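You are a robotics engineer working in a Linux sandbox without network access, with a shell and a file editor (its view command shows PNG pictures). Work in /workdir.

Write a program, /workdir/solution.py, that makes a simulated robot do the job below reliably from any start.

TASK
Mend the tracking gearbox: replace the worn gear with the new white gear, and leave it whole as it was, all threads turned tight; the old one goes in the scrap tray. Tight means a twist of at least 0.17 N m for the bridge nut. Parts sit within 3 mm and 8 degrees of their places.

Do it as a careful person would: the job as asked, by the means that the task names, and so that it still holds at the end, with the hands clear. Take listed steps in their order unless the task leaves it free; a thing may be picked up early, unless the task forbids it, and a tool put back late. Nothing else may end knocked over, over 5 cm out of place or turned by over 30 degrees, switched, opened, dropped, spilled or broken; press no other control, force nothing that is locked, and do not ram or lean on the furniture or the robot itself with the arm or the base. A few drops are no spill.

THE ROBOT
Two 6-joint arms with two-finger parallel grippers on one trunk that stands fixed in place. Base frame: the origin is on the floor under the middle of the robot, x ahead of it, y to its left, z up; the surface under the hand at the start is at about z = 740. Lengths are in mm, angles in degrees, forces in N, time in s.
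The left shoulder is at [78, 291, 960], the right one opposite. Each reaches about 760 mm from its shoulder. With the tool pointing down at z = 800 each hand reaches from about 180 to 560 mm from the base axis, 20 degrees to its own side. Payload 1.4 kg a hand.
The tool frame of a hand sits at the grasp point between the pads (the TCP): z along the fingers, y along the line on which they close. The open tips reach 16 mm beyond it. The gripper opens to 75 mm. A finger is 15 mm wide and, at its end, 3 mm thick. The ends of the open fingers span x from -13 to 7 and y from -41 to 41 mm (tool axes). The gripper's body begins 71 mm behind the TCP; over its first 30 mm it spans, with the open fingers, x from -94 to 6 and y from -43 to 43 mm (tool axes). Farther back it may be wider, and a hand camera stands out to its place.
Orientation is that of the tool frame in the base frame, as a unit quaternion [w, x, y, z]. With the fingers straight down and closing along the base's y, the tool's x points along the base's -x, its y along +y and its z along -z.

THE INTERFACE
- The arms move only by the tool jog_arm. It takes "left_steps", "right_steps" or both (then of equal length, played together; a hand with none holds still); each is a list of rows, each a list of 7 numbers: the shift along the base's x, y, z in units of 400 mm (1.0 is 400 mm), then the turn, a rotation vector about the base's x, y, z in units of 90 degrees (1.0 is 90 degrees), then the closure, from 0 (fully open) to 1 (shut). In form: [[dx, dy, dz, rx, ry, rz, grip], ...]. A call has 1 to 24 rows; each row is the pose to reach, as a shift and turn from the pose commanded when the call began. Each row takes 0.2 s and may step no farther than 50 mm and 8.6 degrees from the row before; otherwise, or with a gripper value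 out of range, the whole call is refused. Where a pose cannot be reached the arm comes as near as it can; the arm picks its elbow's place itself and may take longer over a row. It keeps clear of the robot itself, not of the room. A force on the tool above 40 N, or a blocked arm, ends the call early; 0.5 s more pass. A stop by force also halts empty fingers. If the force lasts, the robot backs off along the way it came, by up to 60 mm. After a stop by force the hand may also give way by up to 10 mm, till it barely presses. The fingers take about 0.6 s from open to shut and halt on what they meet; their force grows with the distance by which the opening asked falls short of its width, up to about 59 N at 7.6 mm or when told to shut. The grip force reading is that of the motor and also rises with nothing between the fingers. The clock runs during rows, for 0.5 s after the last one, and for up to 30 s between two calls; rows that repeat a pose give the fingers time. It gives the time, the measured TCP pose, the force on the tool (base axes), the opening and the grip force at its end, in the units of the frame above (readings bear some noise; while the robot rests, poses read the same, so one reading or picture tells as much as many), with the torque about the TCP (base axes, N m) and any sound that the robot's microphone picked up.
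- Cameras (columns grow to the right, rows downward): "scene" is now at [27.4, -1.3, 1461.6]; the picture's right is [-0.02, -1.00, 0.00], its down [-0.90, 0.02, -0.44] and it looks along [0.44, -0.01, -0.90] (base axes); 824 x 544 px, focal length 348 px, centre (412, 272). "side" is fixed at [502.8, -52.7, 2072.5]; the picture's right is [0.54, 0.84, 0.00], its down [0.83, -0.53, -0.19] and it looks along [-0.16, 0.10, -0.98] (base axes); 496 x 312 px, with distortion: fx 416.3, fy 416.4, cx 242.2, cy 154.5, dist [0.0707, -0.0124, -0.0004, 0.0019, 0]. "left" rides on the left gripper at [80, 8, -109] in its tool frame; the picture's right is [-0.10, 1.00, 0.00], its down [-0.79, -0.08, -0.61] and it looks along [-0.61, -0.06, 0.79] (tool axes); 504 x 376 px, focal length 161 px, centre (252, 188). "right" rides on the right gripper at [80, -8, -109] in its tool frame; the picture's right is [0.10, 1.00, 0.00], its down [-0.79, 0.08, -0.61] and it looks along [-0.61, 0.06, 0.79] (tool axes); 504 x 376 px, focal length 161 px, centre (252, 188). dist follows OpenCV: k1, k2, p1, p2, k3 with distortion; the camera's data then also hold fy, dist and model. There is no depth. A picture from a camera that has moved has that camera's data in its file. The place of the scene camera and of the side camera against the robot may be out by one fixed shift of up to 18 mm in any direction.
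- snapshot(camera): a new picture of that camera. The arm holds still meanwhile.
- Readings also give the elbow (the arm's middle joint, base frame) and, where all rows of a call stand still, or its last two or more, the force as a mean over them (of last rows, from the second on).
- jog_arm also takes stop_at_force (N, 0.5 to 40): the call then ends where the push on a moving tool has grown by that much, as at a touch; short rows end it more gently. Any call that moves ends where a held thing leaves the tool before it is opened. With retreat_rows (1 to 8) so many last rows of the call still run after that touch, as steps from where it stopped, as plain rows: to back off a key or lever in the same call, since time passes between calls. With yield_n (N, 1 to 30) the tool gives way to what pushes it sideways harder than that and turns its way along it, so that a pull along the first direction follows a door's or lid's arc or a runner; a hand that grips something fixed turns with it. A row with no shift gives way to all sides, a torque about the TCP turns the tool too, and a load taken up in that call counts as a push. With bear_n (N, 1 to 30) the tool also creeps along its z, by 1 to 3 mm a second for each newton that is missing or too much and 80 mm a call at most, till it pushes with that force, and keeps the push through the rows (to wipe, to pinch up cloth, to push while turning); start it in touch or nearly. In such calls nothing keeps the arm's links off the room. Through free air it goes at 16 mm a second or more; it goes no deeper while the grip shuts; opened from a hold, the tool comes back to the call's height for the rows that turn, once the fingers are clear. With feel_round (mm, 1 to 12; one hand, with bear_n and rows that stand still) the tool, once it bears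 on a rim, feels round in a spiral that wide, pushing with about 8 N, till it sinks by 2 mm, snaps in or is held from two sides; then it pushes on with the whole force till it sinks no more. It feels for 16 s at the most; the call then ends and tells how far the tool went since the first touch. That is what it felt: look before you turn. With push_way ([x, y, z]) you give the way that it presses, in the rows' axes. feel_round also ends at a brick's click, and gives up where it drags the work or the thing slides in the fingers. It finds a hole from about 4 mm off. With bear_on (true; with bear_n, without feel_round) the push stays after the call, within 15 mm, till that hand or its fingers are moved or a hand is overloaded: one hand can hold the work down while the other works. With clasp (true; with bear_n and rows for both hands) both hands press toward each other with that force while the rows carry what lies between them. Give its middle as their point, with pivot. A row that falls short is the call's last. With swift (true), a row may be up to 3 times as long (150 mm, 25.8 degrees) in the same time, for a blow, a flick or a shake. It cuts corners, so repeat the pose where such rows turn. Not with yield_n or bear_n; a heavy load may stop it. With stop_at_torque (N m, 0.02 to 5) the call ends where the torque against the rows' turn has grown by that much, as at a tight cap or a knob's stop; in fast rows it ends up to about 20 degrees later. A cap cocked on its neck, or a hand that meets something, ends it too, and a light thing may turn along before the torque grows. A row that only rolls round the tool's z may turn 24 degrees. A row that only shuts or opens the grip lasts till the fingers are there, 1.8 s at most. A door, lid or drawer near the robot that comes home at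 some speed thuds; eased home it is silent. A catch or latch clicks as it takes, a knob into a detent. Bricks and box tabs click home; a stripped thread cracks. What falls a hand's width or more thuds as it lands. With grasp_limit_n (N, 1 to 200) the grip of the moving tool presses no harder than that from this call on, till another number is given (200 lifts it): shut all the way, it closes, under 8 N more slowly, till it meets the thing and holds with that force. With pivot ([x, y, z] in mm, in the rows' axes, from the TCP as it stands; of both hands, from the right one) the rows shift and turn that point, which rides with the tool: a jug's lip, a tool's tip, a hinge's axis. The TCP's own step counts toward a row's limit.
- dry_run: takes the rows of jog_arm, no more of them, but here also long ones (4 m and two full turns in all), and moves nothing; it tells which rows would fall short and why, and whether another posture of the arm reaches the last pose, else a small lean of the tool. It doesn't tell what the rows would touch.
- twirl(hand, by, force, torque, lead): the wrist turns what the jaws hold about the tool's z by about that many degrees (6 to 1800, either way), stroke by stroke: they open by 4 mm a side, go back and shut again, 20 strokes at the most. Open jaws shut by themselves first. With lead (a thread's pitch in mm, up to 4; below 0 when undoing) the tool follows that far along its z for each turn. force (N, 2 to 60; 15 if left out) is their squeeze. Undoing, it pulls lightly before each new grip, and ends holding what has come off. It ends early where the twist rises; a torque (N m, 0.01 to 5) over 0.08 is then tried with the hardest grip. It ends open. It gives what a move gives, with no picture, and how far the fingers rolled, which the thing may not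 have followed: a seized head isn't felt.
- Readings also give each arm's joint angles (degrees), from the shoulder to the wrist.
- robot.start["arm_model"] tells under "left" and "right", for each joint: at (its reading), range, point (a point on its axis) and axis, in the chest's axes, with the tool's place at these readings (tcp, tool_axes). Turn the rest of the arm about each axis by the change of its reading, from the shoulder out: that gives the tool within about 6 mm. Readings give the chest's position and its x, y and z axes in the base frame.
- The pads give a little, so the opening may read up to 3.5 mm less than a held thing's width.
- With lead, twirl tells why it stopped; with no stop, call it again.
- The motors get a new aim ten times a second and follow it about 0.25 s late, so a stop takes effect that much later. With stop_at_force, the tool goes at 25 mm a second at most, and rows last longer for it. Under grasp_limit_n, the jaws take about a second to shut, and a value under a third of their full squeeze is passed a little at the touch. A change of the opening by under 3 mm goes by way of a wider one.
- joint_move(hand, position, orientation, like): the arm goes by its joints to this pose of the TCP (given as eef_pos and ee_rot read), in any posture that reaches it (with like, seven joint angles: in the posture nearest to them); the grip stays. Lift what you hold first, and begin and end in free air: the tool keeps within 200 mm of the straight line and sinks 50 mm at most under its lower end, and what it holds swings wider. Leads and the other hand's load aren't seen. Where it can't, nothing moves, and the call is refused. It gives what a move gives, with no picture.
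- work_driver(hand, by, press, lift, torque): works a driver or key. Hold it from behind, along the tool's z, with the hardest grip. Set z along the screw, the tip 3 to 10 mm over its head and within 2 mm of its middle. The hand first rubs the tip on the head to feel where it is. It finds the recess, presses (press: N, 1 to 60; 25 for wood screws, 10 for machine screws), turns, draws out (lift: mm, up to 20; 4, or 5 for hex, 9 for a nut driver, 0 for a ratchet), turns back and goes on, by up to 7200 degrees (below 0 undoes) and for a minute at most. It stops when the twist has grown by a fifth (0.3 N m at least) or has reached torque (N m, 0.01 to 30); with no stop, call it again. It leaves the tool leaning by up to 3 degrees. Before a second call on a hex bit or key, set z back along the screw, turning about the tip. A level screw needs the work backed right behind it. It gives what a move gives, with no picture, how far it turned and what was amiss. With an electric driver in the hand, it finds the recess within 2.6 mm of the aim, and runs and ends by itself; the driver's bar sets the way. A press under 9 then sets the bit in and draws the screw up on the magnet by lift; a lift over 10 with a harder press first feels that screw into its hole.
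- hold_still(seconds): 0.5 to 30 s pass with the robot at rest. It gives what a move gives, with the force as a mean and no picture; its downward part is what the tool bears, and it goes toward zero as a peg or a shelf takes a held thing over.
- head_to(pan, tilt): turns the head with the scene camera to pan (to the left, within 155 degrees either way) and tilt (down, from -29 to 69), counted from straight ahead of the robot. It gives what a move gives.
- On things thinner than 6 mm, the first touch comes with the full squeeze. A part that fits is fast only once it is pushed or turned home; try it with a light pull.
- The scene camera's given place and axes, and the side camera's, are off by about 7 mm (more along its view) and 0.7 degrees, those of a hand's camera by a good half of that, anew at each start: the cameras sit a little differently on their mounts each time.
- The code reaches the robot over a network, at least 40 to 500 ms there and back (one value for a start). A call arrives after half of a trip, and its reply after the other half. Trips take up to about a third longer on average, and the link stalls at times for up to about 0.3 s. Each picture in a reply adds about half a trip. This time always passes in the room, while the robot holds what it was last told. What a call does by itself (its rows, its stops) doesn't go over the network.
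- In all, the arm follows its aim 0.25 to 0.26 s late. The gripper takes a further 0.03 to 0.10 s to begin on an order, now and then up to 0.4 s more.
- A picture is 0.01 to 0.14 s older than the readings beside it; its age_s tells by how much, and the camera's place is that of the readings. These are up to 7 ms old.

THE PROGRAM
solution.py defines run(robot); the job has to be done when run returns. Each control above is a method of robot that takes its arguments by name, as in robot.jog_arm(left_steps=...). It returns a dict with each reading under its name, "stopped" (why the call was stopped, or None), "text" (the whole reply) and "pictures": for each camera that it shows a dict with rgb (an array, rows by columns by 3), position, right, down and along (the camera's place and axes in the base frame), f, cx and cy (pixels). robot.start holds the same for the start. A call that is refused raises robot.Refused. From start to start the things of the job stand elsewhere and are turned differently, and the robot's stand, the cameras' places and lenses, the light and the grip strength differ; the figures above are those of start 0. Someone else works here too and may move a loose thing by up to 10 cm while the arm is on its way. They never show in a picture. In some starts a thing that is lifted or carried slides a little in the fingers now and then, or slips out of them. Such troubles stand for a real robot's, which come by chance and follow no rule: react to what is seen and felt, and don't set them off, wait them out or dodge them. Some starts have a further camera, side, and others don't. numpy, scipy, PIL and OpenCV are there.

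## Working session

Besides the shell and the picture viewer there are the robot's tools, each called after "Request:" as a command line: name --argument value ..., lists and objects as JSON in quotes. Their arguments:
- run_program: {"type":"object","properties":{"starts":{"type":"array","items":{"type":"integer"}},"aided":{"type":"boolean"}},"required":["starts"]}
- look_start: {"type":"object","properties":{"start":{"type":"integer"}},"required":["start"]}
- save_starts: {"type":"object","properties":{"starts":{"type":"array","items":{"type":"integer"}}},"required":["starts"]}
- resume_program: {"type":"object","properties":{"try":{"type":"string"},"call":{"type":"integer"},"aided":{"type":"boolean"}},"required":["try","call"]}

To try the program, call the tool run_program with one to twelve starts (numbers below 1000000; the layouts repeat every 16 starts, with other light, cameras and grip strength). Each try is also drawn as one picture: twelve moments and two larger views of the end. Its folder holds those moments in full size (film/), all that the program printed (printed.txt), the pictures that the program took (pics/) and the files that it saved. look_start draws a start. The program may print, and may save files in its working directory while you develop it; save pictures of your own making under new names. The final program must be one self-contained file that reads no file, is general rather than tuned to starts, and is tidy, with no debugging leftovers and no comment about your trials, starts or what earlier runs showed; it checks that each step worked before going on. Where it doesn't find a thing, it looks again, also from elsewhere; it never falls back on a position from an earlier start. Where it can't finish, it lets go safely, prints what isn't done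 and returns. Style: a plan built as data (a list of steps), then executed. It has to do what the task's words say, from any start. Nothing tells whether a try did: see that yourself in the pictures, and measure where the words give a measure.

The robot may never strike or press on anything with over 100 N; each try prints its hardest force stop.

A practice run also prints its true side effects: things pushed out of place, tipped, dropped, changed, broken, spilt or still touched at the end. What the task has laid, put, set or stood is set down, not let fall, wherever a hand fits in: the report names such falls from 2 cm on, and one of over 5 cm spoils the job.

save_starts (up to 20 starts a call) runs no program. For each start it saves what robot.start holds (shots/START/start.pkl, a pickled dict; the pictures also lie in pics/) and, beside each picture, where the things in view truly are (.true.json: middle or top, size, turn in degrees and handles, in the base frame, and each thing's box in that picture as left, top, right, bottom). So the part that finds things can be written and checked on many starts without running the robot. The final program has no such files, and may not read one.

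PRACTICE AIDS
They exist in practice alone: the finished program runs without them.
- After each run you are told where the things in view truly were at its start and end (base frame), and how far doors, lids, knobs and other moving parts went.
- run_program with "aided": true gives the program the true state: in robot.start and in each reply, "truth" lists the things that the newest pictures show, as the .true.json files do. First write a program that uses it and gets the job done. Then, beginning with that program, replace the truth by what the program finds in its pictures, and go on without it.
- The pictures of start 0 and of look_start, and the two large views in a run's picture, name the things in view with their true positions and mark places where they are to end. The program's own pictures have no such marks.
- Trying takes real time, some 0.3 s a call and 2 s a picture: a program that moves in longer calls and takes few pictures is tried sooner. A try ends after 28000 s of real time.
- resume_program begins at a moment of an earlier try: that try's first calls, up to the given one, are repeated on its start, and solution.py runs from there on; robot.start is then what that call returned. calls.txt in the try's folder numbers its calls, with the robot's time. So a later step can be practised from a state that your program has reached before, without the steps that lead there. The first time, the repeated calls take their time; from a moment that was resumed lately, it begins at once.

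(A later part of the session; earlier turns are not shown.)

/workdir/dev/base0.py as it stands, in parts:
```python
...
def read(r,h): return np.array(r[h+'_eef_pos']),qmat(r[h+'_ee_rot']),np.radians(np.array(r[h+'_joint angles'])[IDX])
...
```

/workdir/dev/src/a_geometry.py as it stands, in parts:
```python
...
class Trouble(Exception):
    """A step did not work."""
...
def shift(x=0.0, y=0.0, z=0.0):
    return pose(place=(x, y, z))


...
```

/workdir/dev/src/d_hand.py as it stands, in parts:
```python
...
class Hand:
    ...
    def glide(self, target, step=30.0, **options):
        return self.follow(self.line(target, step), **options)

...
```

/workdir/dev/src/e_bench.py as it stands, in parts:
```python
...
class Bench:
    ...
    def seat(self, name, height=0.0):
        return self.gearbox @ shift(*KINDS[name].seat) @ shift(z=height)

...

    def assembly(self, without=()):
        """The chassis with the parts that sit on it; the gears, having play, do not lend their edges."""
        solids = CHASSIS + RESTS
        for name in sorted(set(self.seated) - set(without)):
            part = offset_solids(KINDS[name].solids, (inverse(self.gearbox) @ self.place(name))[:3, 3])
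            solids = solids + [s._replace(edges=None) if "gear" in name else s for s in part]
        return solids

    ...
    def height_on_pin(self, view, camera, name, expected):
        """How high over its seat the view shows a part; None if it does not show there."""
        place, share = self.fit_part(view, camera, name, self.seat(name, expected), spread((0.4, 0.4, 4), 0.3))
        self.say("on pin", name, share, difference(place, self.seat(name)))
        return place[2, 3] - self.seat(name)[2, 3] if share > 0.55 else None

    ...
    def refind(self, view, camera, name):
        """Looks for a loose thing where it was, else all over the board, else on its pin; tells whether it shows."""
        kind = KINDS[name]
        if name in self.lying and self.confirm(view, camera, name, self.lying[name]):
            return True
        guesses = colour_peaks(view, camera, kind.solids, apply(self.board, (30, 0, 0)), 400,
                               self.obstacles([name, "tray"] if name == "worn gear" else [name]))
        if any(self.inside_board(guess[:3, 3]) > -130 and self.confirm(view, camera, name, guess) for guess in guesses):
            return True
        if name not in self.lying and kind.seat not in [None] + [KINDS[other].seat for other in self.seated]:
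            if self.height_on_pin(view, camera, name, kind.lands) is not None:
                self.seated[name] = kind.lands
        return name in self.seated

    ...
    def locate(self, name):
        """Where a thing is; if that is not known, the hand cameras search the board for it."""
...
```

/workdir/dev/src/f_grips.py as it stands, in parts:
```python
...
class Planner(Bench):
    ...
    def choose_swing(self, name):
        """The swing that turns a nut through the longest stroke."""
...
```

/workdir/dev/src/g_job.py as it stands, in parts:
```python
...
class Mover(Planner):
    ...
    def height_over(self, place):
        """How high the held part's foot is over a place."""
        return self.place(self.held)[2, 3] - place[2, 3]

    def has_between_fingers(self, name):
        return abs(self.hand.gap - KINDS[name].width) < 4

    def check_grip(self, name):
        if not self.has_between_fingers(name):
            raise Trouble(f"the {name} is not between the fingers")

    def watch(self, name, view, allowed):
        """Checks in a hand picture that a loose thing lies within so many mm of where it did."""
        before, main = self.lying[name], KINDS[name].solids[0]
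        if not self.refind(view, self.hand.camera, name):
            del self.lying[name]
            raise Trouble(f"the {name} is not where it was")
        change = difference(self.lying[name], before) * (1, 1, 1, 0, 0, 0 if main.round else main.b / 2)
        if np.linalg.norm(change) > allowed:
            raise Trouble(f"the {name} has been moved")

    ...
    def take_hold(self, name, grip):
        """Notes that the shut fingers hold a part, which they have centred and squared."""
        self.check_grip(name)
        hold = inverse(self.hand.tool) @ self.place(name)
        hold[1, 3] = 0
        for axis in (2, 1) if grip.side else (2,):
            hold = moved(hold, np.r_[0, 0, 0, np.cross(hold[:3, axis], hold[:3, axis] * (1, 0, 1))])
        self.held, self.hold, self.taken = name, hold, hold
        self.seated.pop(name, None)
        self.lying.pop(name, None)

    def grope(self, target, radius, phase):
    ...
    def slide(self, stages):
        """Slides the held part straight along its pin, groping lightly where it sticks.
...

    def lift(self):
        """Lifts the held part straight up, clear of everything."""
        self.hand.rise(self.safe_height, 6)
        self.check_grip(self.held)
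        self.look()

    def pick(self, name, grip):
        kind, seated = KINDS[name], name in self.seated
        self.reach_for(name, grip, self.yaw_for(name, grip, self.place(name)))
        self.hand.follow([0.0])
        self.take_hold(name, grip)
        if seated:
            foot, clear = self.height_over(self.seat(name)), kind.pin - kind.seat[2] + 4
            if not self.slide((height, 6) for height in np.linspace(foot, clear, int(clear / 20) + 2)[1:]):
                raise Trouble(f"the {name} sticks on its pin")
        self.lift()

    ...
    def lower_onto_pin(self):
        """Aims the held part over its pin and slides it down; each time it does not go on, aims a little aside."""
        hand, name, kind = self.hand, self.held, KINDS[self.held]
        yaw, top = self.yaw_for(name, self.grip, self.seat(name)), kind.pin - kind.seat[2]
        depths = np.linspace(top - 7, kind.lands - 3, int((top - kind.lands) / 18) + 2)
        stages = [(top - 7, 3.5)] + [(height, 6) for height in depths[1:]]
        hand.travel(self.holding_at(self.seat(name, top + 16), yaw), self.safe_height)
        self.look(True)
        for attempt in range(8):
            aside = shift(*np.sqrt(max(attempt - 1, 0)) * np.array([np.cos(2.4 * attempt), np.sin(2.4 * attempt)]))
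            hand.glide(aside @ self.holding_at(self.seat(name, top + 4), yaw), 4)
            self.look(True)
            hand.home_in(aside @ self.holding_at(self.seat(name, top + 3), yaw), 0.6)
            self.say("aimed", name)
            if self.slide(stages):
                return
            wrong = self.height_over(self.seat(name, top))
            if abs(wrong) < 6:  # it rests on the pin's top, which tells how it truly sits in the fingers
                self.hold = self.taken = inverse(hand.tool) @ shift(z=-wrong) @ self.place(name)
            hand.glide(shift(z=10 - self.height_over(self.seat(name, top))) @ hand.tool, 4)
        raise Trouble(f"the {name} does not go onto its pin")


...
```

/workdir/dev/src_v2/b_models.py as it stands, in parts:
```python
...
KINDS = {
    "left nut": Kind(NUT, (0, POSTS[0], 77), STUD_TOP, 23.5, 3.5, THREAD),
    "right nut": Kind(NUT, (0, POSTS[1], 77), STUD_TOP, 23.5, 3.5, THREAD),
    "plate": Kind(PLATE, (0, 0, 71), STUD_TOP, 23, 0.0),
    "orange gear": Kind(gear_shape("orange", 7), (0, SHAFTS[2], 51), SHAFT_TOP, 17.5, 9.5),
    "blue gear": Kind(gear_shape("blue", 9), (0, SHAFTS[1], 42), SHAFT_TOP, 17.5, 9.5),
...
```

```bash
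        if name != self.held:
            if self.in_tray(self.locate(name)):
                return
            self.fetch(name, floor())
        hand = self.hand
        hand.travel(self.holding_at(shift(z=60) @ floor(), self.yaw_for(name, self.grip, floor())), self.safe_height)
        self.watch("tray", self.look(), 15)
        self.put_down(floor())
        if not self.in_tray(self.lying[name]):
            raise Trouble(f"the {name} does not lie in the tray")

    def fit_on(self, name):
        """Puts a part on its pin and lets it go there."""
        kind = KINDS[name]
        if self.held:
            self.park()
        self.locate(name)
        if self.seated.get(name, np.inf) <= kind.lands:
            return
        self.fetch(name, self.seat(name))
        self.lower_onto_pin()
        self.seated[name] = kind.lands
        self.let_go()
        height = self.height_on_pin(self.look(True), self.hand.camera, name, kind.lands)
        if height is None:
            del self.seated[name]
            raise Trouble(f"the {name} is not on its pin")
        if height > kind.lands + 2.5:
            self.seated[name] = height
            raise Trouble(f"the {name} has not gone home")

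    def screw_down(self, name):
        """Runs a nut down its stud and turns it tight."""
        self.fit_on(name)
        swing = self.get_round(name)
        self.swing_to(name, swing.low)
        for _ in range(int(2 * self.MOST_TURNS * 360 / (swing.high - swing.low))):
            self.swing_to(name, swing.high)
            near = self.seated[name] < PITCH * ((swing.high - swing.low) / 360 + 0.3)
            free = self.stroke(name, swing.low, 8 if near else 24, 3.0, stop_at_torque=0.3 if near else 0.6)
            if (not free or self.seated[name] < -PITCH) and self.tighten(name, swing.middle):
                break
        else:
            raise Trouble(f"the {name} does not go tight")
        self.swing_to(name, swing.middle)
        self.let_go()
        if self.seated[name] > 2:
            self.unscrew(name)
            raise Trouble(f"the {name} went on crooked")

    def withdraw(self):
        """Takes the working hand clear of the work."""
        if self.hand:
            self.rest(self.hand)

    def recover(self):
        """After a step went wrong: frees the hand unless it holds a part, and looks at everything anew."""
        self.snags[self.grip] += 1
        if self.held:
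            self.hand.follow([0.0])
            if not self.has_between_fingers(self.held):
                self.held = None
        if self.hand and not self.held:
            self.let_go()
        if self.board is not None:
            self.review()

    def carry_out(self, step, *things):
        """Tries a step a few times; gives what went wrong the last time, or None once it has worked."""
        self.snags.clear()
        for attempt in range(5):
            try:
                if attempt:
                    self.recover()
                step(self, *things)
                return None
            except (Trouble, self.robot.Refused, np.linalg.LinAlgError) as error:
                trouble = error
                self.say("TROUBLE", None, error)
        return trouble

    def give_up(self):
        """Sets down what the hand holds and takes it clear."""
        if self.held:
            self.park()
        self.withdraw()


PLAN = [
    ("find the gearbox", Job.survey),
    ("undo the right nut and lay it aside", Job.take_off, "right nut"),
    ("undo the left nut and lay it aside", Job.take_off, "left nut"),
    ("take the plate off", Job.take_off, "plate"),
    ("take the orange gear off", Job.take_off, "orange gear"),
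    ("take the blue gear off", Job.take_off, "blue gear"),
    ("put the worn gear in the scrap tray", Job.scrap, "worn gear"),
    ("fit the white gear", Job.fit_on, "white gear"),
    ("put the blue gear back", Job.fit_on, "blue gear"),
    ("put the orange gear back", Job.fit_on, "orange gear"),
    ("put the plate back", Job.fit_on, "plate"),
    ("put the left nut on", Job.fit_on, "left nut"),
    ("screw the left nut tight", Job.screw_down, "left nut"),
    ("put the right nut on", Job.fit_on, "right nut"),
    ("screw the right nut tight", Job.screw_down, "right nut"),
    ("look the work over", Job.review),
    ("see that the worn gear is still in the tray", Job.scrap, "worn gear"),
    ("take the hands clear", Job.withdraw),
]


def run(robot):
    job = Job(robot)
    for number, (words, *step) in enumerate(PLAN):
        trouble = job.carry_out(*step)
        self.say("MARK", None, number, words)
        if trouble:
            job.carry_out(Job.give_up)
            print(f"Could not {words}: {trouble}.")
            print("Not done: " + "; ".join(later[0] for later in PLAN[number:]) + ".")
            return
    print("The gearbox is mended.")
E
sed -i 's/        self.say("MARK", None, number, words)/        job.say("MARK", None, number, words)/' src/g_job.py
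cat > build.sh <<'E'
#!/bin/bash
# build.sh experiment.py -> dev solution ; build.sh (no args) -> final
cd /workdir/dev
if [ -n "$1" ]; then cat src/[a-y]_*.py src/z_dev.py "$1" > ../solution.py; else cat src/[a-y]_*.py | grep -v '^ *\(self\|job\)\.say(' > ../solution.py; fi
python3 -m py_compile ../solution.py; rm -rf ../__pycache__
E
python3 - <<'E'
f='/workdir/dev/src/z_dev.py'; s=open(f).read()
s=s.replace('''    if st.get("grip"): st["grip"] = (st["grip"].hand.side,)''','''    st["snags"] = Counter()
    if st.get("grip"): st["grip"] = (st["grip"].hand.side,)''')
s=s.replace('''def _say(job, label, name, *words):
''','''def _say(job, label, name, *words):
    if label == "MARK": return mark(job, "%d %s" % words)
    if label == "TROUBLE": print("TROUBLE", DEV["calls"], repr(words[0])); DEV.setdefault("troubles", []).append((DEV["calls"], str(words[0]))); return mark(job, "trouble")
''')
s=s.replace("Bench.say = Job.say = _say\n","Bench.say = _say\nHand.say = lambda h, label, d: print('  %d %s' % (DEV['calls'], label), deg(d))\n")
open(f,'w').write(s)
E
cat > exp/full.py <<'E'
import traceback, sys
_run = run
def run(robot):
    out = sys.stdout; sys.stdout = open("trace.txt", "w", buffering=1)
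    try: _run(Spy(robot))
    except Exception: traceback.print_exc(file=sys.stdout)
    finally:
        dump(); sys.stdout = out
        print(open("trace.txt").read().strip().split("\n")[-1][:200], DEV.get("time"), DEV.get("troubles"))
E
sed -i 's/^from mont import/Bench.say=Hand.say=lambda *a: None\nfrom mont import/' lib.py
./build.sh exp/full.py; cat t12.py
```

```text
from lib import *
class R: pass
Bench.say=lambda *a:None
def bench(s,cls=None):
    r=R(); r.start=start(s); T=truth(s); b=(cls or Job)(r)
    c=T['gearbox chassis']['centre']; b.board=b.gearbox=shift(c[0],c[1],749)
    w=T['white gear']; b.lying['white gear']=shift(w['centre'][0],w['centre'][1],749)
    if w['tilt']>5: b.lying['white gear']=pose(turn([0,-np.radians(w['tilt']),0]),(w['centre'][0]+3,w['centre'][1],748))
    t=T['scrap tray']; b.lying['tray']=pose(turn(UP*np.radians(t['yaw'])),(t['centre'][0],t['centre'][1],749))
    return b
def g2s(g): return None if g is None else '%s lean %d side %s'%(g.hand.side,g.lean,g.side)
def gs(l): return [(round(c),g2s(g)) for c,g in l]
if __name__=='__main__':
  for s in map(int,sys.argv[1:]):
    t0=time.time(); b=bench(s); print('== start',s,b.gearbox[:2,3],'white',b.lying['white gear'][:2,3]-b.gearbox[:2,3],'tray',b.lying['tray'][:2,3]-b.gearbox[:2,3])
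    for n in ('right nut','left nut','plate','orange gear','blue gear'):
        g=None
        if 'nut' in n: g,lo,hi=b.choose_swing(n); print('   swing',g2s(g),round(hi-lo),end=''); del b.seated[n]
        g,spot=b.choose_move(n,b.seat(n),g); b.hand=g.hand
        print('  ',n,g2s(g),'spot',spot[:2,3]-b.gearbox[:2,3],round(np.degrees(heading(spot))),'%.1fs'%(time.time()-t0))
        b.seated.pop(n,0); b.lying[n]=spot
    print('   worn',gs(b.choose_grips('worn gear',[b.seat('worn gear'),b.lying['tray']@shift(z=4)])))
    del b.seated['worn gear']
    if tilt(b.lying['white gear'])>.1:
        g,spot=b.choose_move('white gear',b.lying['white gear'],goal=b.seat('white gear')); print('   relay',g2s(g),spot[:2,3]-b.gearbox[:2,3]); b.lying['white gear']=spot
    for n in ('white gear','blue gear','orange gear','plate','left nut','right nut'):
        print('   back',n,gs(b.choose_grips(n,[b.lying[n],b.seat(n)])),'%.1fs'%(time.time()-t0)); del b.lying[n]; b.seated[n]=0
```

```bash
cd /workdir/dev; python3 - <<'E'
def sub(f,a,b):
    s=open(f).read(); assert s.count(a)==1,(f,a,s.count(a)); open(f,'w').write(s.replace(a,b))
f='src/g_job.py'
sub(f,'''        if not self.has_between_fingers(name):
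            raise Trouble(f"the {name} is not between the fingers")
''','''        if not self.has_between_fingers(name):
            self.forget(name)
            raise Trouble(f"the {name} is not between the fingers")
''')
sub(f,'''            del self.lying[name]
            raise Trouble(f"the {name} is not where it was")''','''            self.forget(name)
            raise Trouble(f"the {name} is not where it was")''')
sub(f,'''        self.held, self.hold, self.taken = name, hold, hold
        self.seated.pop(name, None)
        self.lying.pop(name, None)
''','''        self.forget(name)
        self.held, self.hold, self.taken = name, hold, hold
''')
sub(f,'''    def lift(self):
''','''    def draw_off(self):
        """Draws the held part up off its pin; one that sticks is left there."""
        name, kind = self.held, KINDS[self.held]
        foot, clear = self.height_over(self.seat(name)), kind.pin - kind.seat[2] + 9
        if not self.slide((height, 6) for height in np.linspace(foot, clear, int(abs(clear - foot) / 20) + 2)[1:]):
            self.held, self.seated[name] = None, kind.lands
            raise Trouble(f"the {name} sticks on its pin")

    def lift(self):
''')
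sub(f,'''        kind, seated = KINDS[name], name in self.seated
''','''        seated = name in self.seated
''')
sub(f,'''            foot, clear = self.height_over(self.seat(name)), kind.pin - kind.seat[2] + 4
            if not self.slide((height, 6) for height in np.linspace(foot, clear, int(clear / 20) + 2)[1:]):
                raise Trouble(f"the {name} sticks on its pin")
''','''            self.draw_off()
''')
sub(f,'''            hand.glide(shift(z=10 - self.height_over(self.seat(name, top))) @ hand.tool, 4)
''','''            self.draw_off()
''')
sub(f,'''        if name != self.held:
            self.locate(name)
        if name not in self.seated:
            return
        swing =''','''        swing =''')
sub(f,'''        if name != self.held:
            self.locate(name)
        if name in self.seated and''','''        self.locate(name)
        if name in self.seated and''')
sub(f,"            del self.seated[name]\n","            self.forget(name)\n")
f='src/e_bench.py'
sub(f,'''    def assembly(self''','''    def forget(self, name):
        self.seated.pop(name, None)
        self.lying.pop(name, None)
        if self.held == name:
            self.held = None

    def assembly(self''')
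sub(f,'''            if self.height_on_pin(view, camera, name, kind.lands) is not None:
                self.seated[name] = kind.lands
''','''            height = self.height_on_pin(view, camera, name, kind.lands / 2)
            if height is not None:
                self.seated[name] = np.clip(height, 0, kind.lands)
''')
sub('t12.py',"g,lo,hi=b.choose_swing(n)","g,lo,_,hi=b.choose_swing(n)")
E
./build.sh exp/full.py; (python3 t12.py 0 3 4 7 11 > /tmp/a.txt 2>&1 &  python3 t12.py 12 13 5 8 10 > /tmp/b.txt 2>&1; wait); cat /tmp/a.txt /tmp/b.txt | grep -v "back.*nut" | cut -c1-130
```

```text
== start 0 [375. 110.] white [ -84. -232.] tray [  55. -230.]
   swing left lean 8 side None 200   right nut left lean 8 side None spot [-105. -160.] 0 3.4s
   swing left lean 8 side None 200   left nut left lean 8 side None spot [-33. 180.] 0 6.9s
   plate left lean 10 side -90 spot [-81.   0.] 0 8.5s
   orange gear left lean 10 side None spot [ 27. 180.] 0 9.8s
   blue gear left lean 10 side None spot [ 99. 100.] 0 11.0s
   worn [(26, 'left lean 26 side None')]
   back white gear [(17, 'left lean 10 side None')] 12.2s
   back blue gear [(16, 'left lean 10 side None')] 12.8s
   back orange gear [(15, 'left lean 10 side None')] 13.2s
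   back plate [(13, 'left lean 10 side -90')] 13.5s
== start 3 [525. 110.] white [-132.   23.] tray [ -47. -285.]
   swing left lean 32 side None 120   right nut left lean 32 side None spot [-105.  -40.] 0 2.4s
   swing left lean 8 side None 200   left nut left lean 8 side None spot [-33. 200.] 0 5.2s
   plate left lean 26 side -90 spot [-81. 160.] 0 6.5s
   orange gear left lean 18 side None spot [ -93. -100.] 0 7.6s
   blue gear left lean 18 side None spot [-21. 260.] 0 8.9s
   worn [(40, 'left lean 42 side None')]
   relay left lean 10 side None [ 27. 180.]
   back white gear [(24, 'left lean 18 side None')] 15.9s
   back blue gear [(23, 'left lean 18 side None')] 16.9s
   back orange gear [(24, 'left lean 18 side None')] 17.7s
   back plate [(26, 'left lean 26 side -90')] 18.1s
== start 4 [475. 110.] white [-121.   57.] tray [  55. -230.]
   swing left lean 24 side None 160   right nut left lean 24 side None spot [-81. 120.] 0 3.2s
   swing left lean 8 side None 200   left nut left lean 8 side None spot [-57. 180.] 0 6.9s
   plate left lean 10 side -90 spot [ -81. -100.] 0 8.7s
   orange gear left lean 10 side None spot [-69. 240.] 0 10.4s
   blue gear left lean 10 side None spot [  3. 180.] 0 12.2s
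   worn [(41, 'left lean 42 side None')]
   back white gear [(15, 'left lean 10 side None')] 14.2s
   back blue gear [(18, 'left lean 10 side None')] 15.0s
   back orange gear [(17, 'left lean 10 side None')] 15.7s
   back plate [(18, 'left lean 10 side -90')] 16.0s
== start 7 [425. 160.] white [-125. -219.] tray [  55. -230.]
   swing left lean 8 side None 200   right nut left lean 8 side None spot [-105. -160.] 0 3.1s
   swing left lean 8 side None 200   left nut left lean 8 side None spot [-45. 180.] 0 6.0s
   plate left lean 10 side -90 spot [-81.   0.] 0 7.4s
   orange gear left lean 10 side None spot [ 15. 180.] 0 8.8s
   blue gear left lean 10 side None spot [-93. 220.] 0 10.4s
   worn [(27, 'left lean 26 side None')]
   back white gear [(16, 'left lean 10 side None')] 11.8s
   back blue gear [(14, 'left lean 10 side None')] 12.2s
   back orange gear [(16, 'left lean 10 side None')] 12.7s
   back plate [(14, 'left lean 10 side -90')] 12.9s
== start 11 [525.  60.] white [-130. -131.] tray [  20. -213.]
   swing right lean 32 side None 140   right nut right lean 32 side None spot [-105. -200.] 0 2.8s
   swing left lean 8 side None 200   left nut left lean 8 side None spot [-69. 200.] 0 5.9s
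   plate left lean 26 side -90 spot [-105.   60.] 0 7.6s
   orange gear left lean 26 side None spot [-93. 260.] 0 9.2s
   blue gear left lean 18 side None spot [ -9. 180.] 0 10.7s
   worn [(44, 'right lean 42 side None')]
   relay right lean 10 side None [ -93. -140.]
   back white gear [(29, 'left lean 26 side None')] 14.5s
   back blue gear [(27, 'left lean 18 side None')] 15.3s
   back orange gear [(26, 'left lean 26 side None')] 15.9s
   back plate [(29, 'left lean 26 side -90')] 16.3s
== start 12 [375.  10.] white [-130.  -45.] tray [ -55. -263.]
   swing right lean 8 side None 200   right nut right lean 8 side None spot [ -93. -120.] 0 4.6s
   swing left lean 8 side None 200   left nut left lean 8 side None spot [-45. 180.] 0 9.2s
   plate left lean 10 side -90 spot [-93. 120.] 0 10.9s
   orange gear left lean 10 side None spot [ 15. 180.] 0 12.3s
   blue gear left lean 10 side None spot [-33. 240.] 0 13.9s
   worn [(17, 'right lean 10 side None')]
   relay left lean 10 side None [-93. -60.]
   back white gear [(18, 'left lean 10 side None')] 16.8s
   back blue gear [(16, 'left lean 10 side None')] 17.6s
   back orange gear [(16, 'left lean 10 side None')] 18.2s
   back plate [(14, 'left lean 10 side -90')] 18.4s
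== start 13 [425.  60.] white [-133.  -94.] tray [   9. -238.]
   swing right lean 8 side None 200   right nut right lean 8 side None spot [ -81. -160.] 0 3.7s
   swing left lean 8 side None 200   left nut left lean 8 side None spot [-21. 200.] 0 7.3s
   plate left lean 10 side -90 spot [-81.  60.] 0 9.0s
   orange gear left lean 10 side None spot [ 39. 180.] 0 10.4s
   blue gear left lean 10 side None spot [-69. 240.] 0 11.5s
   worn [(30, 'right lean 18 side None')]
   relay left lean 10 side None [  3. 260.]
   back white gear [(17, 'left lean 10 side None')] 14.3s
   back blue gear [(16, 'left lean 10 side None')] 14.9s
   back orange gear [(18, 'left lean 10 side None')] 15.4s
   back plate [(15, 'left lean 10 side -90')] 15.6s
== start 5 [375. -40.] white [95.  2.] tray [ -67. -255.]
   swing right lean 8 side None 200   right nut right lean 8 side None spot [  51. -160.] 0 3.8s
   swing left lean 8 side None 200   left nut left lean 8 side None spot [  3. 200.] 0 8.2s
   plate left lean 10 side -90 spot [-81.  40.] 0 10.0s
   orange gear right lean 10 side None spot [  39. -220.] 0 11.5s
   blue gear right lean 10 side None spot [ -93. -140.] 0 13.0s
   worn [(13, 'right lean 10 side None')]
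   back white gear [(20, 'right lean 10 side None')] 14.4s
   back blue gear [(14, 'right lean 10 side None')] 14.9s
   back orange gear [(15, 'right lean 10 side None')] 15.5s
   back plate [(16, 'right lean 10 side 90')] 15.8s
== start 8 [375. 160.] white [-128. -152.] tray [  55. -230.]
   swing left lean 8 side None 200   right nut left lean 8 side None spot [ -69. -160.] 0 3.3s
   swing left lean 8 side None 200   left nut left lean 8 side None spot [ 39. 160.] 0 6.4s
   plate left lean 10 side -90 spot [-81.   0.] 0 8.0s
   orange gear left lean 10 side None spot [-21. 180.] 0 9.3s
   blue gear left lean 10 side None spot [ 99. 100.] 0 10.6s
   worn [(21, 'left lean 18 side None')]
   back white gear [(14, 'left lean 10 side None')] 11.8s
   back blue gear [(15, 'left lean 10 side None')] 12.5s
   back orange gear [(13, 'left lean 10 side None')] 12.8s
   back plate [(12, 'left lean 10 side -90')] 13.1s
== start 10 [475.  10.] white [-106.   93.] tray [  55. -230.]
   swing right lean 8 side None 200   right nut right lean 8 side None spot [ -81. -160.] 0 4.1s
   swing left lean 8 side None 200   left nut left lean 8 side None spot [-69. 240.] 0 7.0s
   plate left lean 18 side -90 spot [  3. 180.] 90 8.6s
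   orange gear right lean 10 side None spot [-93. -80.] 0 9.8s
   blue gear right lean 18 side None spot [ -81. -220.] 0 11.2s
   worn [(29, 'right lean 26 side None')]
   back white gear [(25, 'left lean 18 side None')] 13.2s
   back blue gear [(22, 'right lean 18 side None')] 14.0s
   back orange gear [(20, 'right lean 10 side None')] 14.6s
   back plate [(27, 'left lean 18 side -90')] 14.8s
```

```bash
cd /workdir; ls; wc -l dev/src/*.py solution.py
```

```text
dev
pics
runs
shots
solution.py
start0
    93 dev/src/a_geometry.py
   198 dev/src/b_models.py
   278 dev/src/c_vision.py
   322 dev/src/d_hand.py
   271 dev/src/e_bench.py
   118 dev/src/f_grips.py
   412 dev/src/g_job.py
    80 dev/src/z_dev.py
  1781 solution.py
  3553 total
```

```bash
cd /workdir/dev; cat build.sh; cat exp/full.py; cat src/g_job.py
```

```text
#!/bin/bash
# build.sh experiment.py -> dev solution ; build.sh (no args) -> final
cd /workdir/dev
if [ -n "$1" ]; then cat src/[a-y]_*.py src/z_dev.py "$1" > ../solution.py; else cat src/[a-y]_*.py | grep -v '^ *\(self\|job\)\.say(' > ../solution.py; fi
python3 -m py_compile ../solution.py; rm -rf ../__pycache__
import traceback, sys
_run = run
def run(robot):
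    out = sys.stdout; sys.stdout = open("trace.txt", "w", buffering=1)
    try: _run(Spy(robot))
    except Exception: traceback.print_exc(file=sys.stdout)
    finally:
        dump(); sys.stdout = out
        print(open("trace.txt").read().strip().split("\n")[-1][:200], DEV.get("time"), DEV.get("troubles"))
# ---------------------------------------------------------------- moving the parts

class Mover(Planner):
    """Picks parts up, sets them down and slides them onto their pins."""

    def holding_at(self, place, yaw):
        """The tool's pose that brings the held part to the place; a round part is turned to suit the yaw."""
        target = place @ inverse(self.hold)
        if KINDS[self.held].solids[0].round:
            target = twist(np.r_[0, 0, 0, (np.radians(yaw) - heading(target)) * UP], place[:3, 3]) @ target
        return target

    def height_over(self, place):
        """How high the held part's foot is over a place."""
        return self.place(self.held)[2, 3] - place[2, 3]

    def has_between_fingers(self, name):
        return abs(self.hand.gap - KINDS[name].width) < 4

    def check_grip(self, name):
        if not self.has_between_fingers(name):
            self.forget(name)
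            raise Trouble(f"the {name} is not between the fingers")

    def watch(self, name, view, allowed):
        """Checks in a hand picture that a loose thing lies within so many mm of where it did."""
        before, main = self.lying[name], KINDS[name].solids[0]
        if not self.refind(view, self.hand.camera, name):
            self.forget(name)
            raise Trouble(f"the {name} is not where it was")
        change = difference(self.lying[name], before) * (1, 1, 1, 0, 0, 0 if main.round else main.b / 2)
        if np.linalg.norm(change) > allowed:
            raise Trouble(f"the {name} has been moved")

    def reach_for(self, name, grip, yaw):
        """Brings the open fingers round a part, looking on the way."""
        hand, kind, self.grip = grip.hand, KINDS[name], grip
        self.call_up(hand)
        hand.closure = 1 - (kind.width + SLACK) / hand.OPEN
        hand.travel(shift(z=36) @ grip_pose(self.place(name), kind, yaw, grip.lean), self.safe_height)
        for stage in range(4):
            view = self.look(name in self.seated)
            if name in self.lying:
                self.watch(name, view, 6 if stage else 15)
            target = grip_pose(self.place(name), kind, yaw, grip.lean)
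            self.say("reach", name, difference(target, hand.tool))
            if not stage:
                hand.glide(target, 9)
            elif hand.miss(target) < 1 + 0.6 * stage:
                return
            hand.home_in(target, 1.2)
        raise Trouble(f"the fingers do not get round the {name}")

    def take_hold(self, name, grip):
        """Notes that the shut fingers hold a part, which they have centred and squared."""
        self.check_grip(name)
        hold = inverse(self.hand.tool) @ self.place(name)
        hold[1, 3] = 0
        for axis in (2, 1) if grip.side else (2,):
            hold = moved(hold, np.r_[0, 0, 0, np.cross(hold[:3, axis], hold[:3, axis] * (1, 0, 1))])
        self.forget(name)
        self.held, self.hold, self.taken = name, hold, hold

    def grope(self, target, radius, phase):
        """Circles the held part round the target in a widening spiral, rocking it a little about its pin."""
        centre = (target @ self.hold)[:3, 3]
        rock = 0.3 / POSTS[0] if self.grip.side else 0.02
        radii, angles = np.r_[np.linspace(0.5, radius, 22), 0, 0], phase + np.arange(24) * 2 * np.pi / 7.3
        steps = radii[:, None] * np.c_[np.cos(angles), np.sin(angles), np.zeros((24, 3)), rock * np.sin(1.45 * angles)]
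        self.hand.follow(self.hand.path(twist(step, centre) @ target for step in steps), touching=True)

    def slide(self, stages):
        """Slides the held part straight along its pin, groping lightly where it sticks.

        Each stage is a height over the seat and how near it must come; tells whether it got through all.
        """
        hand, name = self.hand, self.held
        seated = shift(z=-self.height_over(self.seat(name))) @ hand.tool
        for height, slack in stages:
            for attempt in range(3):
                hand.glide(shift(z=height) @ seated, 4, touching=True)
                self.unsettle()
                self.check_grip(name)
                reached = self.height_over(self.seat(name))
                self.say("slide", name, height, reached, difference(hand.tool, shift(z=height) @ seated))
                if abs(height - reached) < slack:
                    break
                if attempt == 2:
                    return False
                self.grope(shift(z=reached + 2.5 * np.sign(height - reached)) @ seated, 2 + attempt, 2.4 * attempt)
        return True

    def draw_off(self):
        """Draws the held part up off its pin; one that sticks is left there."""
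        name, kind = self.held, KINDS[self.held]
        foot, clear = self.height_over(self.seat(name)), kind.pin - kind.seat[2] + 9
        if not self.slide((height, 6) for height in np.linspace(foot, clear, int(abs(clear - foot) / 20) + 2)[1:]):
            self.held, self.seated[name] = None, kind.lands
            raise Trouble(f"the {name} sticks on its pin")

    def lift(self):
        """Lifts the held part straight up, clear of everything."""
        self.hand.rise(self.safe_height, 6)
        self.check_grip(self.held)
        self.look()

    def pick(self, name, grip):
        seated = name in self.seated
        self.reach_for(name, grip, self.yaw_for(name, grip, self.place(name)))
        self.hand.follow([0.0])
        self.take_hold(name, grip)
        if seated:
            self.draw_off()
        self.lift()

    def let_go(self):
        """Opens the fingers and draws them up."""
        hand = self.hand
        hand.follow([hand.joints, min(hand.gap + SLACK, hand.OPEN)], touching=True)
        self.held = None
        hand.rise(self.safe_height)

    def put_down(self, spot):
        """Sets the held part down on the spot, lets go, and checks that it lies there."""
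        hand, name = self.hand, self.held
        yaw = self.yaw_for(name, self.grip, spot)
        hand.travel(self.holding_at(shift(z=30) @ spot, yaw), self.safe_height)
        self.look()
        hand.glide(self.holding_at(shift(z=-2.5) @ spot, yaw), 6, touching=True)
        self.check_grip(name)
        self.say("down", name, self.height_over(spot))
        if self.height_over(spot) > 9:
            raise Trouble(f"something is in the way of the {name}")
        self.lying[name] = shift(z=-self.height_over(spot)) @ level(self.place(name))
        self.let_go()
        self.watch(name, self.look(), np.inf)

    def park(self):
        """Lays the held part on a free spot of the board."""
        self.put_down(self.choose_move(self.held, level(self.place(self.held)), self.grip)[1])

    def fetch(self, name, goal):
        """Picks a part up so that it can go to the goal; one that lies askew or awkwardly is laid elsewhere first."""
        place = self.locate(name)
        grips = self.choose_grips(name, [place, goal]) if tilt(place) < np.radians(6) else []
        if not grips:
            grip, spot = self.choose_move(name, place, goal=goal)
            self.pick(name, grip)
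            self.put_down(spot)
            grips = self.choose_grips(name, [self.place(name), goal])
        if not grips:
            raise Trouble(f"no hand can take the {name} to its place")
        self.pick(name, grips[0][1])

    def lower_onto_pin(self):
        """Aims the held part over its pin and slides it down; each time it does not go on, aims a little aside."""
        hand, name, kind = self.hand, self.held, KINDS[self.held]
        yaw, top = self.yaw_for(name, self.grip, self.seat(name)), kind.pin - kind.seat[2]
        depths = np.linspace(top - 7, kind.lands - 3, int((top - kind.lands) / 18) + 2)
        stages = [(top - 7, 3.5)] + [(height, 6) for height in depths[1:]]
        hand.travel(self.holding_at(self.seat(name, top + 16), yaw), self.safe_height)
        self.look(True)
        for attempt in range(8):
            aside = shift(*np.sqrt(max(attempt - 1, 0)) * np.array([np.cos(2.4 * attempt), np.sin(2.4 * attempt)]))
            hand.glide(aside @ self.holding_at(self.seat(name, top + 4), yaw), 4)
            self.look(True)
            hand.home_in(aside @ self.holding_at(self.seat(name, top + 3), yaw), 0.6)
            self.say("aimed", name)
            if self.slide(stages):
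                return
            wrong = self.height_over(self.seat(name, top))
            if abs(wrong) < 6:  # it rests on the pin's top, which tells how it truly sits in the fingers
                self.hold = self.taken = inverse(hand.tool) @ shift(z=-wrong) @ self.place(name)
            self.draw_off()
        raise Trouble(f"the {name} does not go onto its pin")


class Turner(Mover):
    """Turns the nuts, stroke by stroke. Yaws are in degrees; a falling yaw screws a nut down."""
    TIGHT = 0.17  # N m
    MARGIN = 0.13  # added to that for the thread's friction and the noise of the reading

    def yaw_on(self, name):
        """The tool's yaw, counted without a break across the whole stroke."""
        bearing = self.hand.bearing(self.seat(name))
        return bearing + (np.degrees(heading(self.hand.tool)) - bearing + 180) % 360 - 180

    def circle(self, name, to, step=24.0, pitch=0.0, press=0.0):
        """A joint path round a nut from the present yaw to another, following a thread of that pitch."""
        now = self.yaw_on(name)
        yaws = np.linspace(now, to, int(abs(to - now) / step) + 2)
        heights = np.clip(self.seated[name] + pitch * (yaws - now) / 360, 0, THREAD) - press * (yaws != now)
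        return self.hand.path(grip_pose(self.seat(name, height), KINDS[name], yaw, self.grip.lean)
                              for yaw, height in zip(yaws, heights))

    def swing_to(self, name, to):
        """Opens the fingers and takes them round the nut to a yaw; the picture checks the count of its turns."""
        hand = self.hand
        hand.follow([hand.joints, KINDS[name].width + SLACK] + self.circle(name, to), swift=True)
        counted = np.clip(self.seated[name], 0, THREAD)
        seen = self.height_on_pin(self.look(True), hand.camera, name, counted)
        if seen is not None and abs(seen - counted) > 2:
            self.seated[name] = np.clip(seen, 0, THREAD)

    def get_round(self, name):
        """Brings the open fingers round a nut; gives the swing that turns it."""
        self.call_up(self.choose_swing(name).grip.hand)
        swing = self.choose_swing(name)
        self.reach_for(name, swing.grip, swing.middle)
        return swing

    def stroke(self, name, to, step=24.0, press=0.0, **options):
        """Shuts the fingers on a nut and turns it to a yaw; tells whether nothing stopped it."""
        before, path = self.yaw_on(name), self.circle(name, to, step, PITCH, press)
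        done = self.hand.follow([path[0], 0.0] + path[1:], touching=True, swift=step > 8, **options)
        self.seated[name] += PITCH * (self.yaw_on(name) - before) / 360
        self.unsettle()
        self.say("stroke", name, self.seated[name], done)
        self.check_grip(name)
        return done

    def comes_off(self, name):
        """Pulls lightly on the gripped nut and keeps it if it follows; else goes back down."""
        hand, before, height = self.hand, self.hand.tool, self.seated[name]
        self.take_hold(name, self.grip)
        hand.glide(shift(z=11) @ before, 4, touching=True)
        self.say("pull", name, hand.tool[2, 3] - before[2, 3])
        if hand.tool[2, 3] - before[2, 3] < 5.5:
            hand.glide(before, 4, touching=True)
            self.held, self.seated[name] = None, height
        return self.held is not None

    def tighten(self, name, middle):
        """Turns a nut on in small steps; tells whether it came to resist hard enough.

        The joints' friction is measured first, with the fingers open. Where the nut has long
        been down, the fingers must be slipping on it, and a smaller margin has to do.
        """
        hand, place, torques = self.hand, self.place(name), []
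        needed = self.TIGHT + self.MARGIN * (1 if self.seated[name] > -PITCH else 0.4)

        def torque_at(yaw):
            hand.follow(hand.path([grip_pose(place, KINDS[name], yaw, self.grip.lean)]) * 6, touching=True)
            self.say("torque", name, yaw - middle, self.yaw_on(name) - middle)
            return hand.torque
        self.swing_to(name, middle + 28)
        friction = np.mean([torque_at(middle + 24), torque_at(middle + 20)])
        hand.follow([0.0])
        self.unsettle()
        for aside in range(16, -30, -4):
            torques.append(torque_at(middle + aside) - friction)
            self.seated[name] -= PITCH * 4 / 360
            if len(torques) > 1 and np.mean(torques[-2:]) > needed:
                return True
        return False


# ---------------------------------------------------------------- the steps of the plan

class Job(Turner):
    """Each step goes on from whatever state an earlier attempt has left, and checks its result."""
    MOST_TURNS = THREAD / PITCH + 5

    def unscrew(self, name):
        """Undoes a nut and lifts it off its stud."""
        swing = self.get_round(name)
        self.swing_to(name, swing.high)
        for _ in range(int(self.MOST_TURNS * 360 / (swing.high - swing.low))):
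            self.swing_to(name, swing.low)
            last = self.seated[name] + PITCH * (swing.middle - swing.low) / 360 > THREAD + 0.15 * PITCH
            self.stroke(name, swing.middle if last else swing.high)
            if last and self.comes_off(name):
                return self.lift()
        raise Trouble(f"the {name} does not come off")

    def take_off(self, name):
        """Lays a part of the gearbox on the board."""
        self.locate(name)
        if name in self.seated and KINDS[name].lands:
            self.unscrew(name)
        if name in self.seated:
            grip, spot = self.choose_move(name, self.place(name))
            self.pick(name, grip)
            self.put_down(spot)
        elif name == self.held:
            self.park()

    def scrap(self, name):
        """Lays a part in the scrap tray."""
        def floor():
            return self.locate("tray") @ shift(z=TRAY[0].high)
        if name != self.held:
            if self.in_tray(self.locate(name)):
                return
            self.fetch(name, floor())
        hand = self.hand
        hand.travel(self.holding_at(shift(z=60) @ floor(), self.yaw_for(name, self.grip, floor())), self.safe_height)
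        self.watch("tray", self.look(), 15)
        self.put_down(floor())
        if not self.in_tray(self.lying[name]):
            raise Trouble(f"the {name} does not lie in the tray")

    def fit_on(self, name):
        """Puts a part on its pin and lets it go there."""
        kind = KINDS[name]
        if self.held:
            self.park()
        self.locate(name)
        if self.seated.get(name, np.inf) <= kind.lands:
            return
        self.fetch(name, self.seat(name))
        self.lower_onto_pin()
        self.seated[name] = kind.lands
        self.let_go()
        height = self.height_on_pin(self.look(True), self.hand.camera, name, kind.lands)
        if height is None:
            self.forget(name)
            raise Trouble(f"the {name} is not on its pin")
        if height > kind.lands + 2.5:
            self.seated[name] = height
            raise Trouble(f"the {name} has not gone home")

    def screw_down(self, name):
        """Runs a nut down its stud and turns it tight."""
        self.fit_on(name)
        swing = self.get_round(name)
        self.swing_to(name, swing.low)
        for _ in range(int(2 * self.MOST_TURNS * 360 / (swing.high - swing.low))):
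            self.swing_to(name, swing.high)
            near = self.seated[name] < PITCH * ((swing.high - swing.low) / 360 + 0.3)
            free = self.stroke(name, swing.low, 8 if near else 24, 3.0, stop_at_torque=0.3 if near else 0.6)
            if (not free or self.seated[name] < -PITCH) and self.tighten(name, swing.middle):
                break
        else:
            raise Trouble(f"the {name} does not go tight")
        self.swing_to(name, swing.middle)
        self.let_go()
        if self.seated[name] > 2:
            self.unscrew(name)
            raise Trouble(f"the {name} went on crooked")

    def withdraw(self):
        """Takes the working hand clear of the work."""
        if self.hand:
            self.rest(self.hand)

    def recover(self):
        """After a step went wrong: frees the hand unless it holds a part, and looks at everything anew."""
        self.snags[self.grip] += 1
        if self.held:
            self.hand.follow([0.0])
            if not self.has_between_fingers(self.held):
                self.held = None
        if self.hand and not self.held:
            self.let_go()
        if self.board is not None:
            self.review()

    def carry_out(self, step, *things):
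        """Tries a step a few times; gives what went wrong the last time, or None once it has worked."""
        self.snags.clear()
        for attempt in range(5):
            try:
                if attempt:
                    self.recover()
                step(self, *things)
                return None
            except (Trouble, self.robot.Refused, np.linalg.LinAlgError) as error:
                trouble = error
                self.say("TROUBLE", None, error)
        return trouble

    def give_up(self):
        """Sets down what the hand holds and takes it clear."""
        if self.held:
            self.park()
        self.withdraw()


PLAN = [
    ("find the gearbox", Job.survey),
    ("undo the right nut and lay it aside", Job.take_off, "right nut"),
    ("undo the left nut and lay it aside", Job.take_off, "left nut"),
    ("take the plate off", Job.take_off, "plate"),
    ("take the orange gear off", Job.take_off, "orange gear"),
    ("take the blue gear off", Job.take_off, "blue gear"),
    ("put the worn gear in the scrap tray", Job.scrap, "worn gear"),
    ("fit the white gear", Job.fit_on, "white gear"),
    ("put the blue gear back", Job.fit_on, "blue gear"),
    ("put the orange gear back", Job.fit_on, "orange gear"),
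    ("put the plate back", Job.fit_on, "plate"),
    ("put the left nut on", Job.fit_on, "left nut"),
    ("screw the left nut tight", Job.screw_down, "left nut"),
    ("put the right nut on", Job.fit_on, "right nut"),
    ("screw the right nut tight", Job.screw_down, "right nut"),
    ("look the work over", Job.review),
    ("see that the worn gear is still in the tray", Job.scrap, "worn gear"),
    ("take the hands clear", Job.withdraw),
]


def run(robot):
    job = Job(robot)
    for number, (words, *step) in enumerate(PLAN):
        trouble = job.carry_out(*step)
        job.say("MARK", None, number, words)
        if trouble:
            job.carry_out(Job.give_up)
            print(f"Could not {words}: {trouble}.")
            print("Not done: " + "; ".join(later[0] for later in PLAN[number:]) + ".")
            return
    print("The gearbox is mended.")
```

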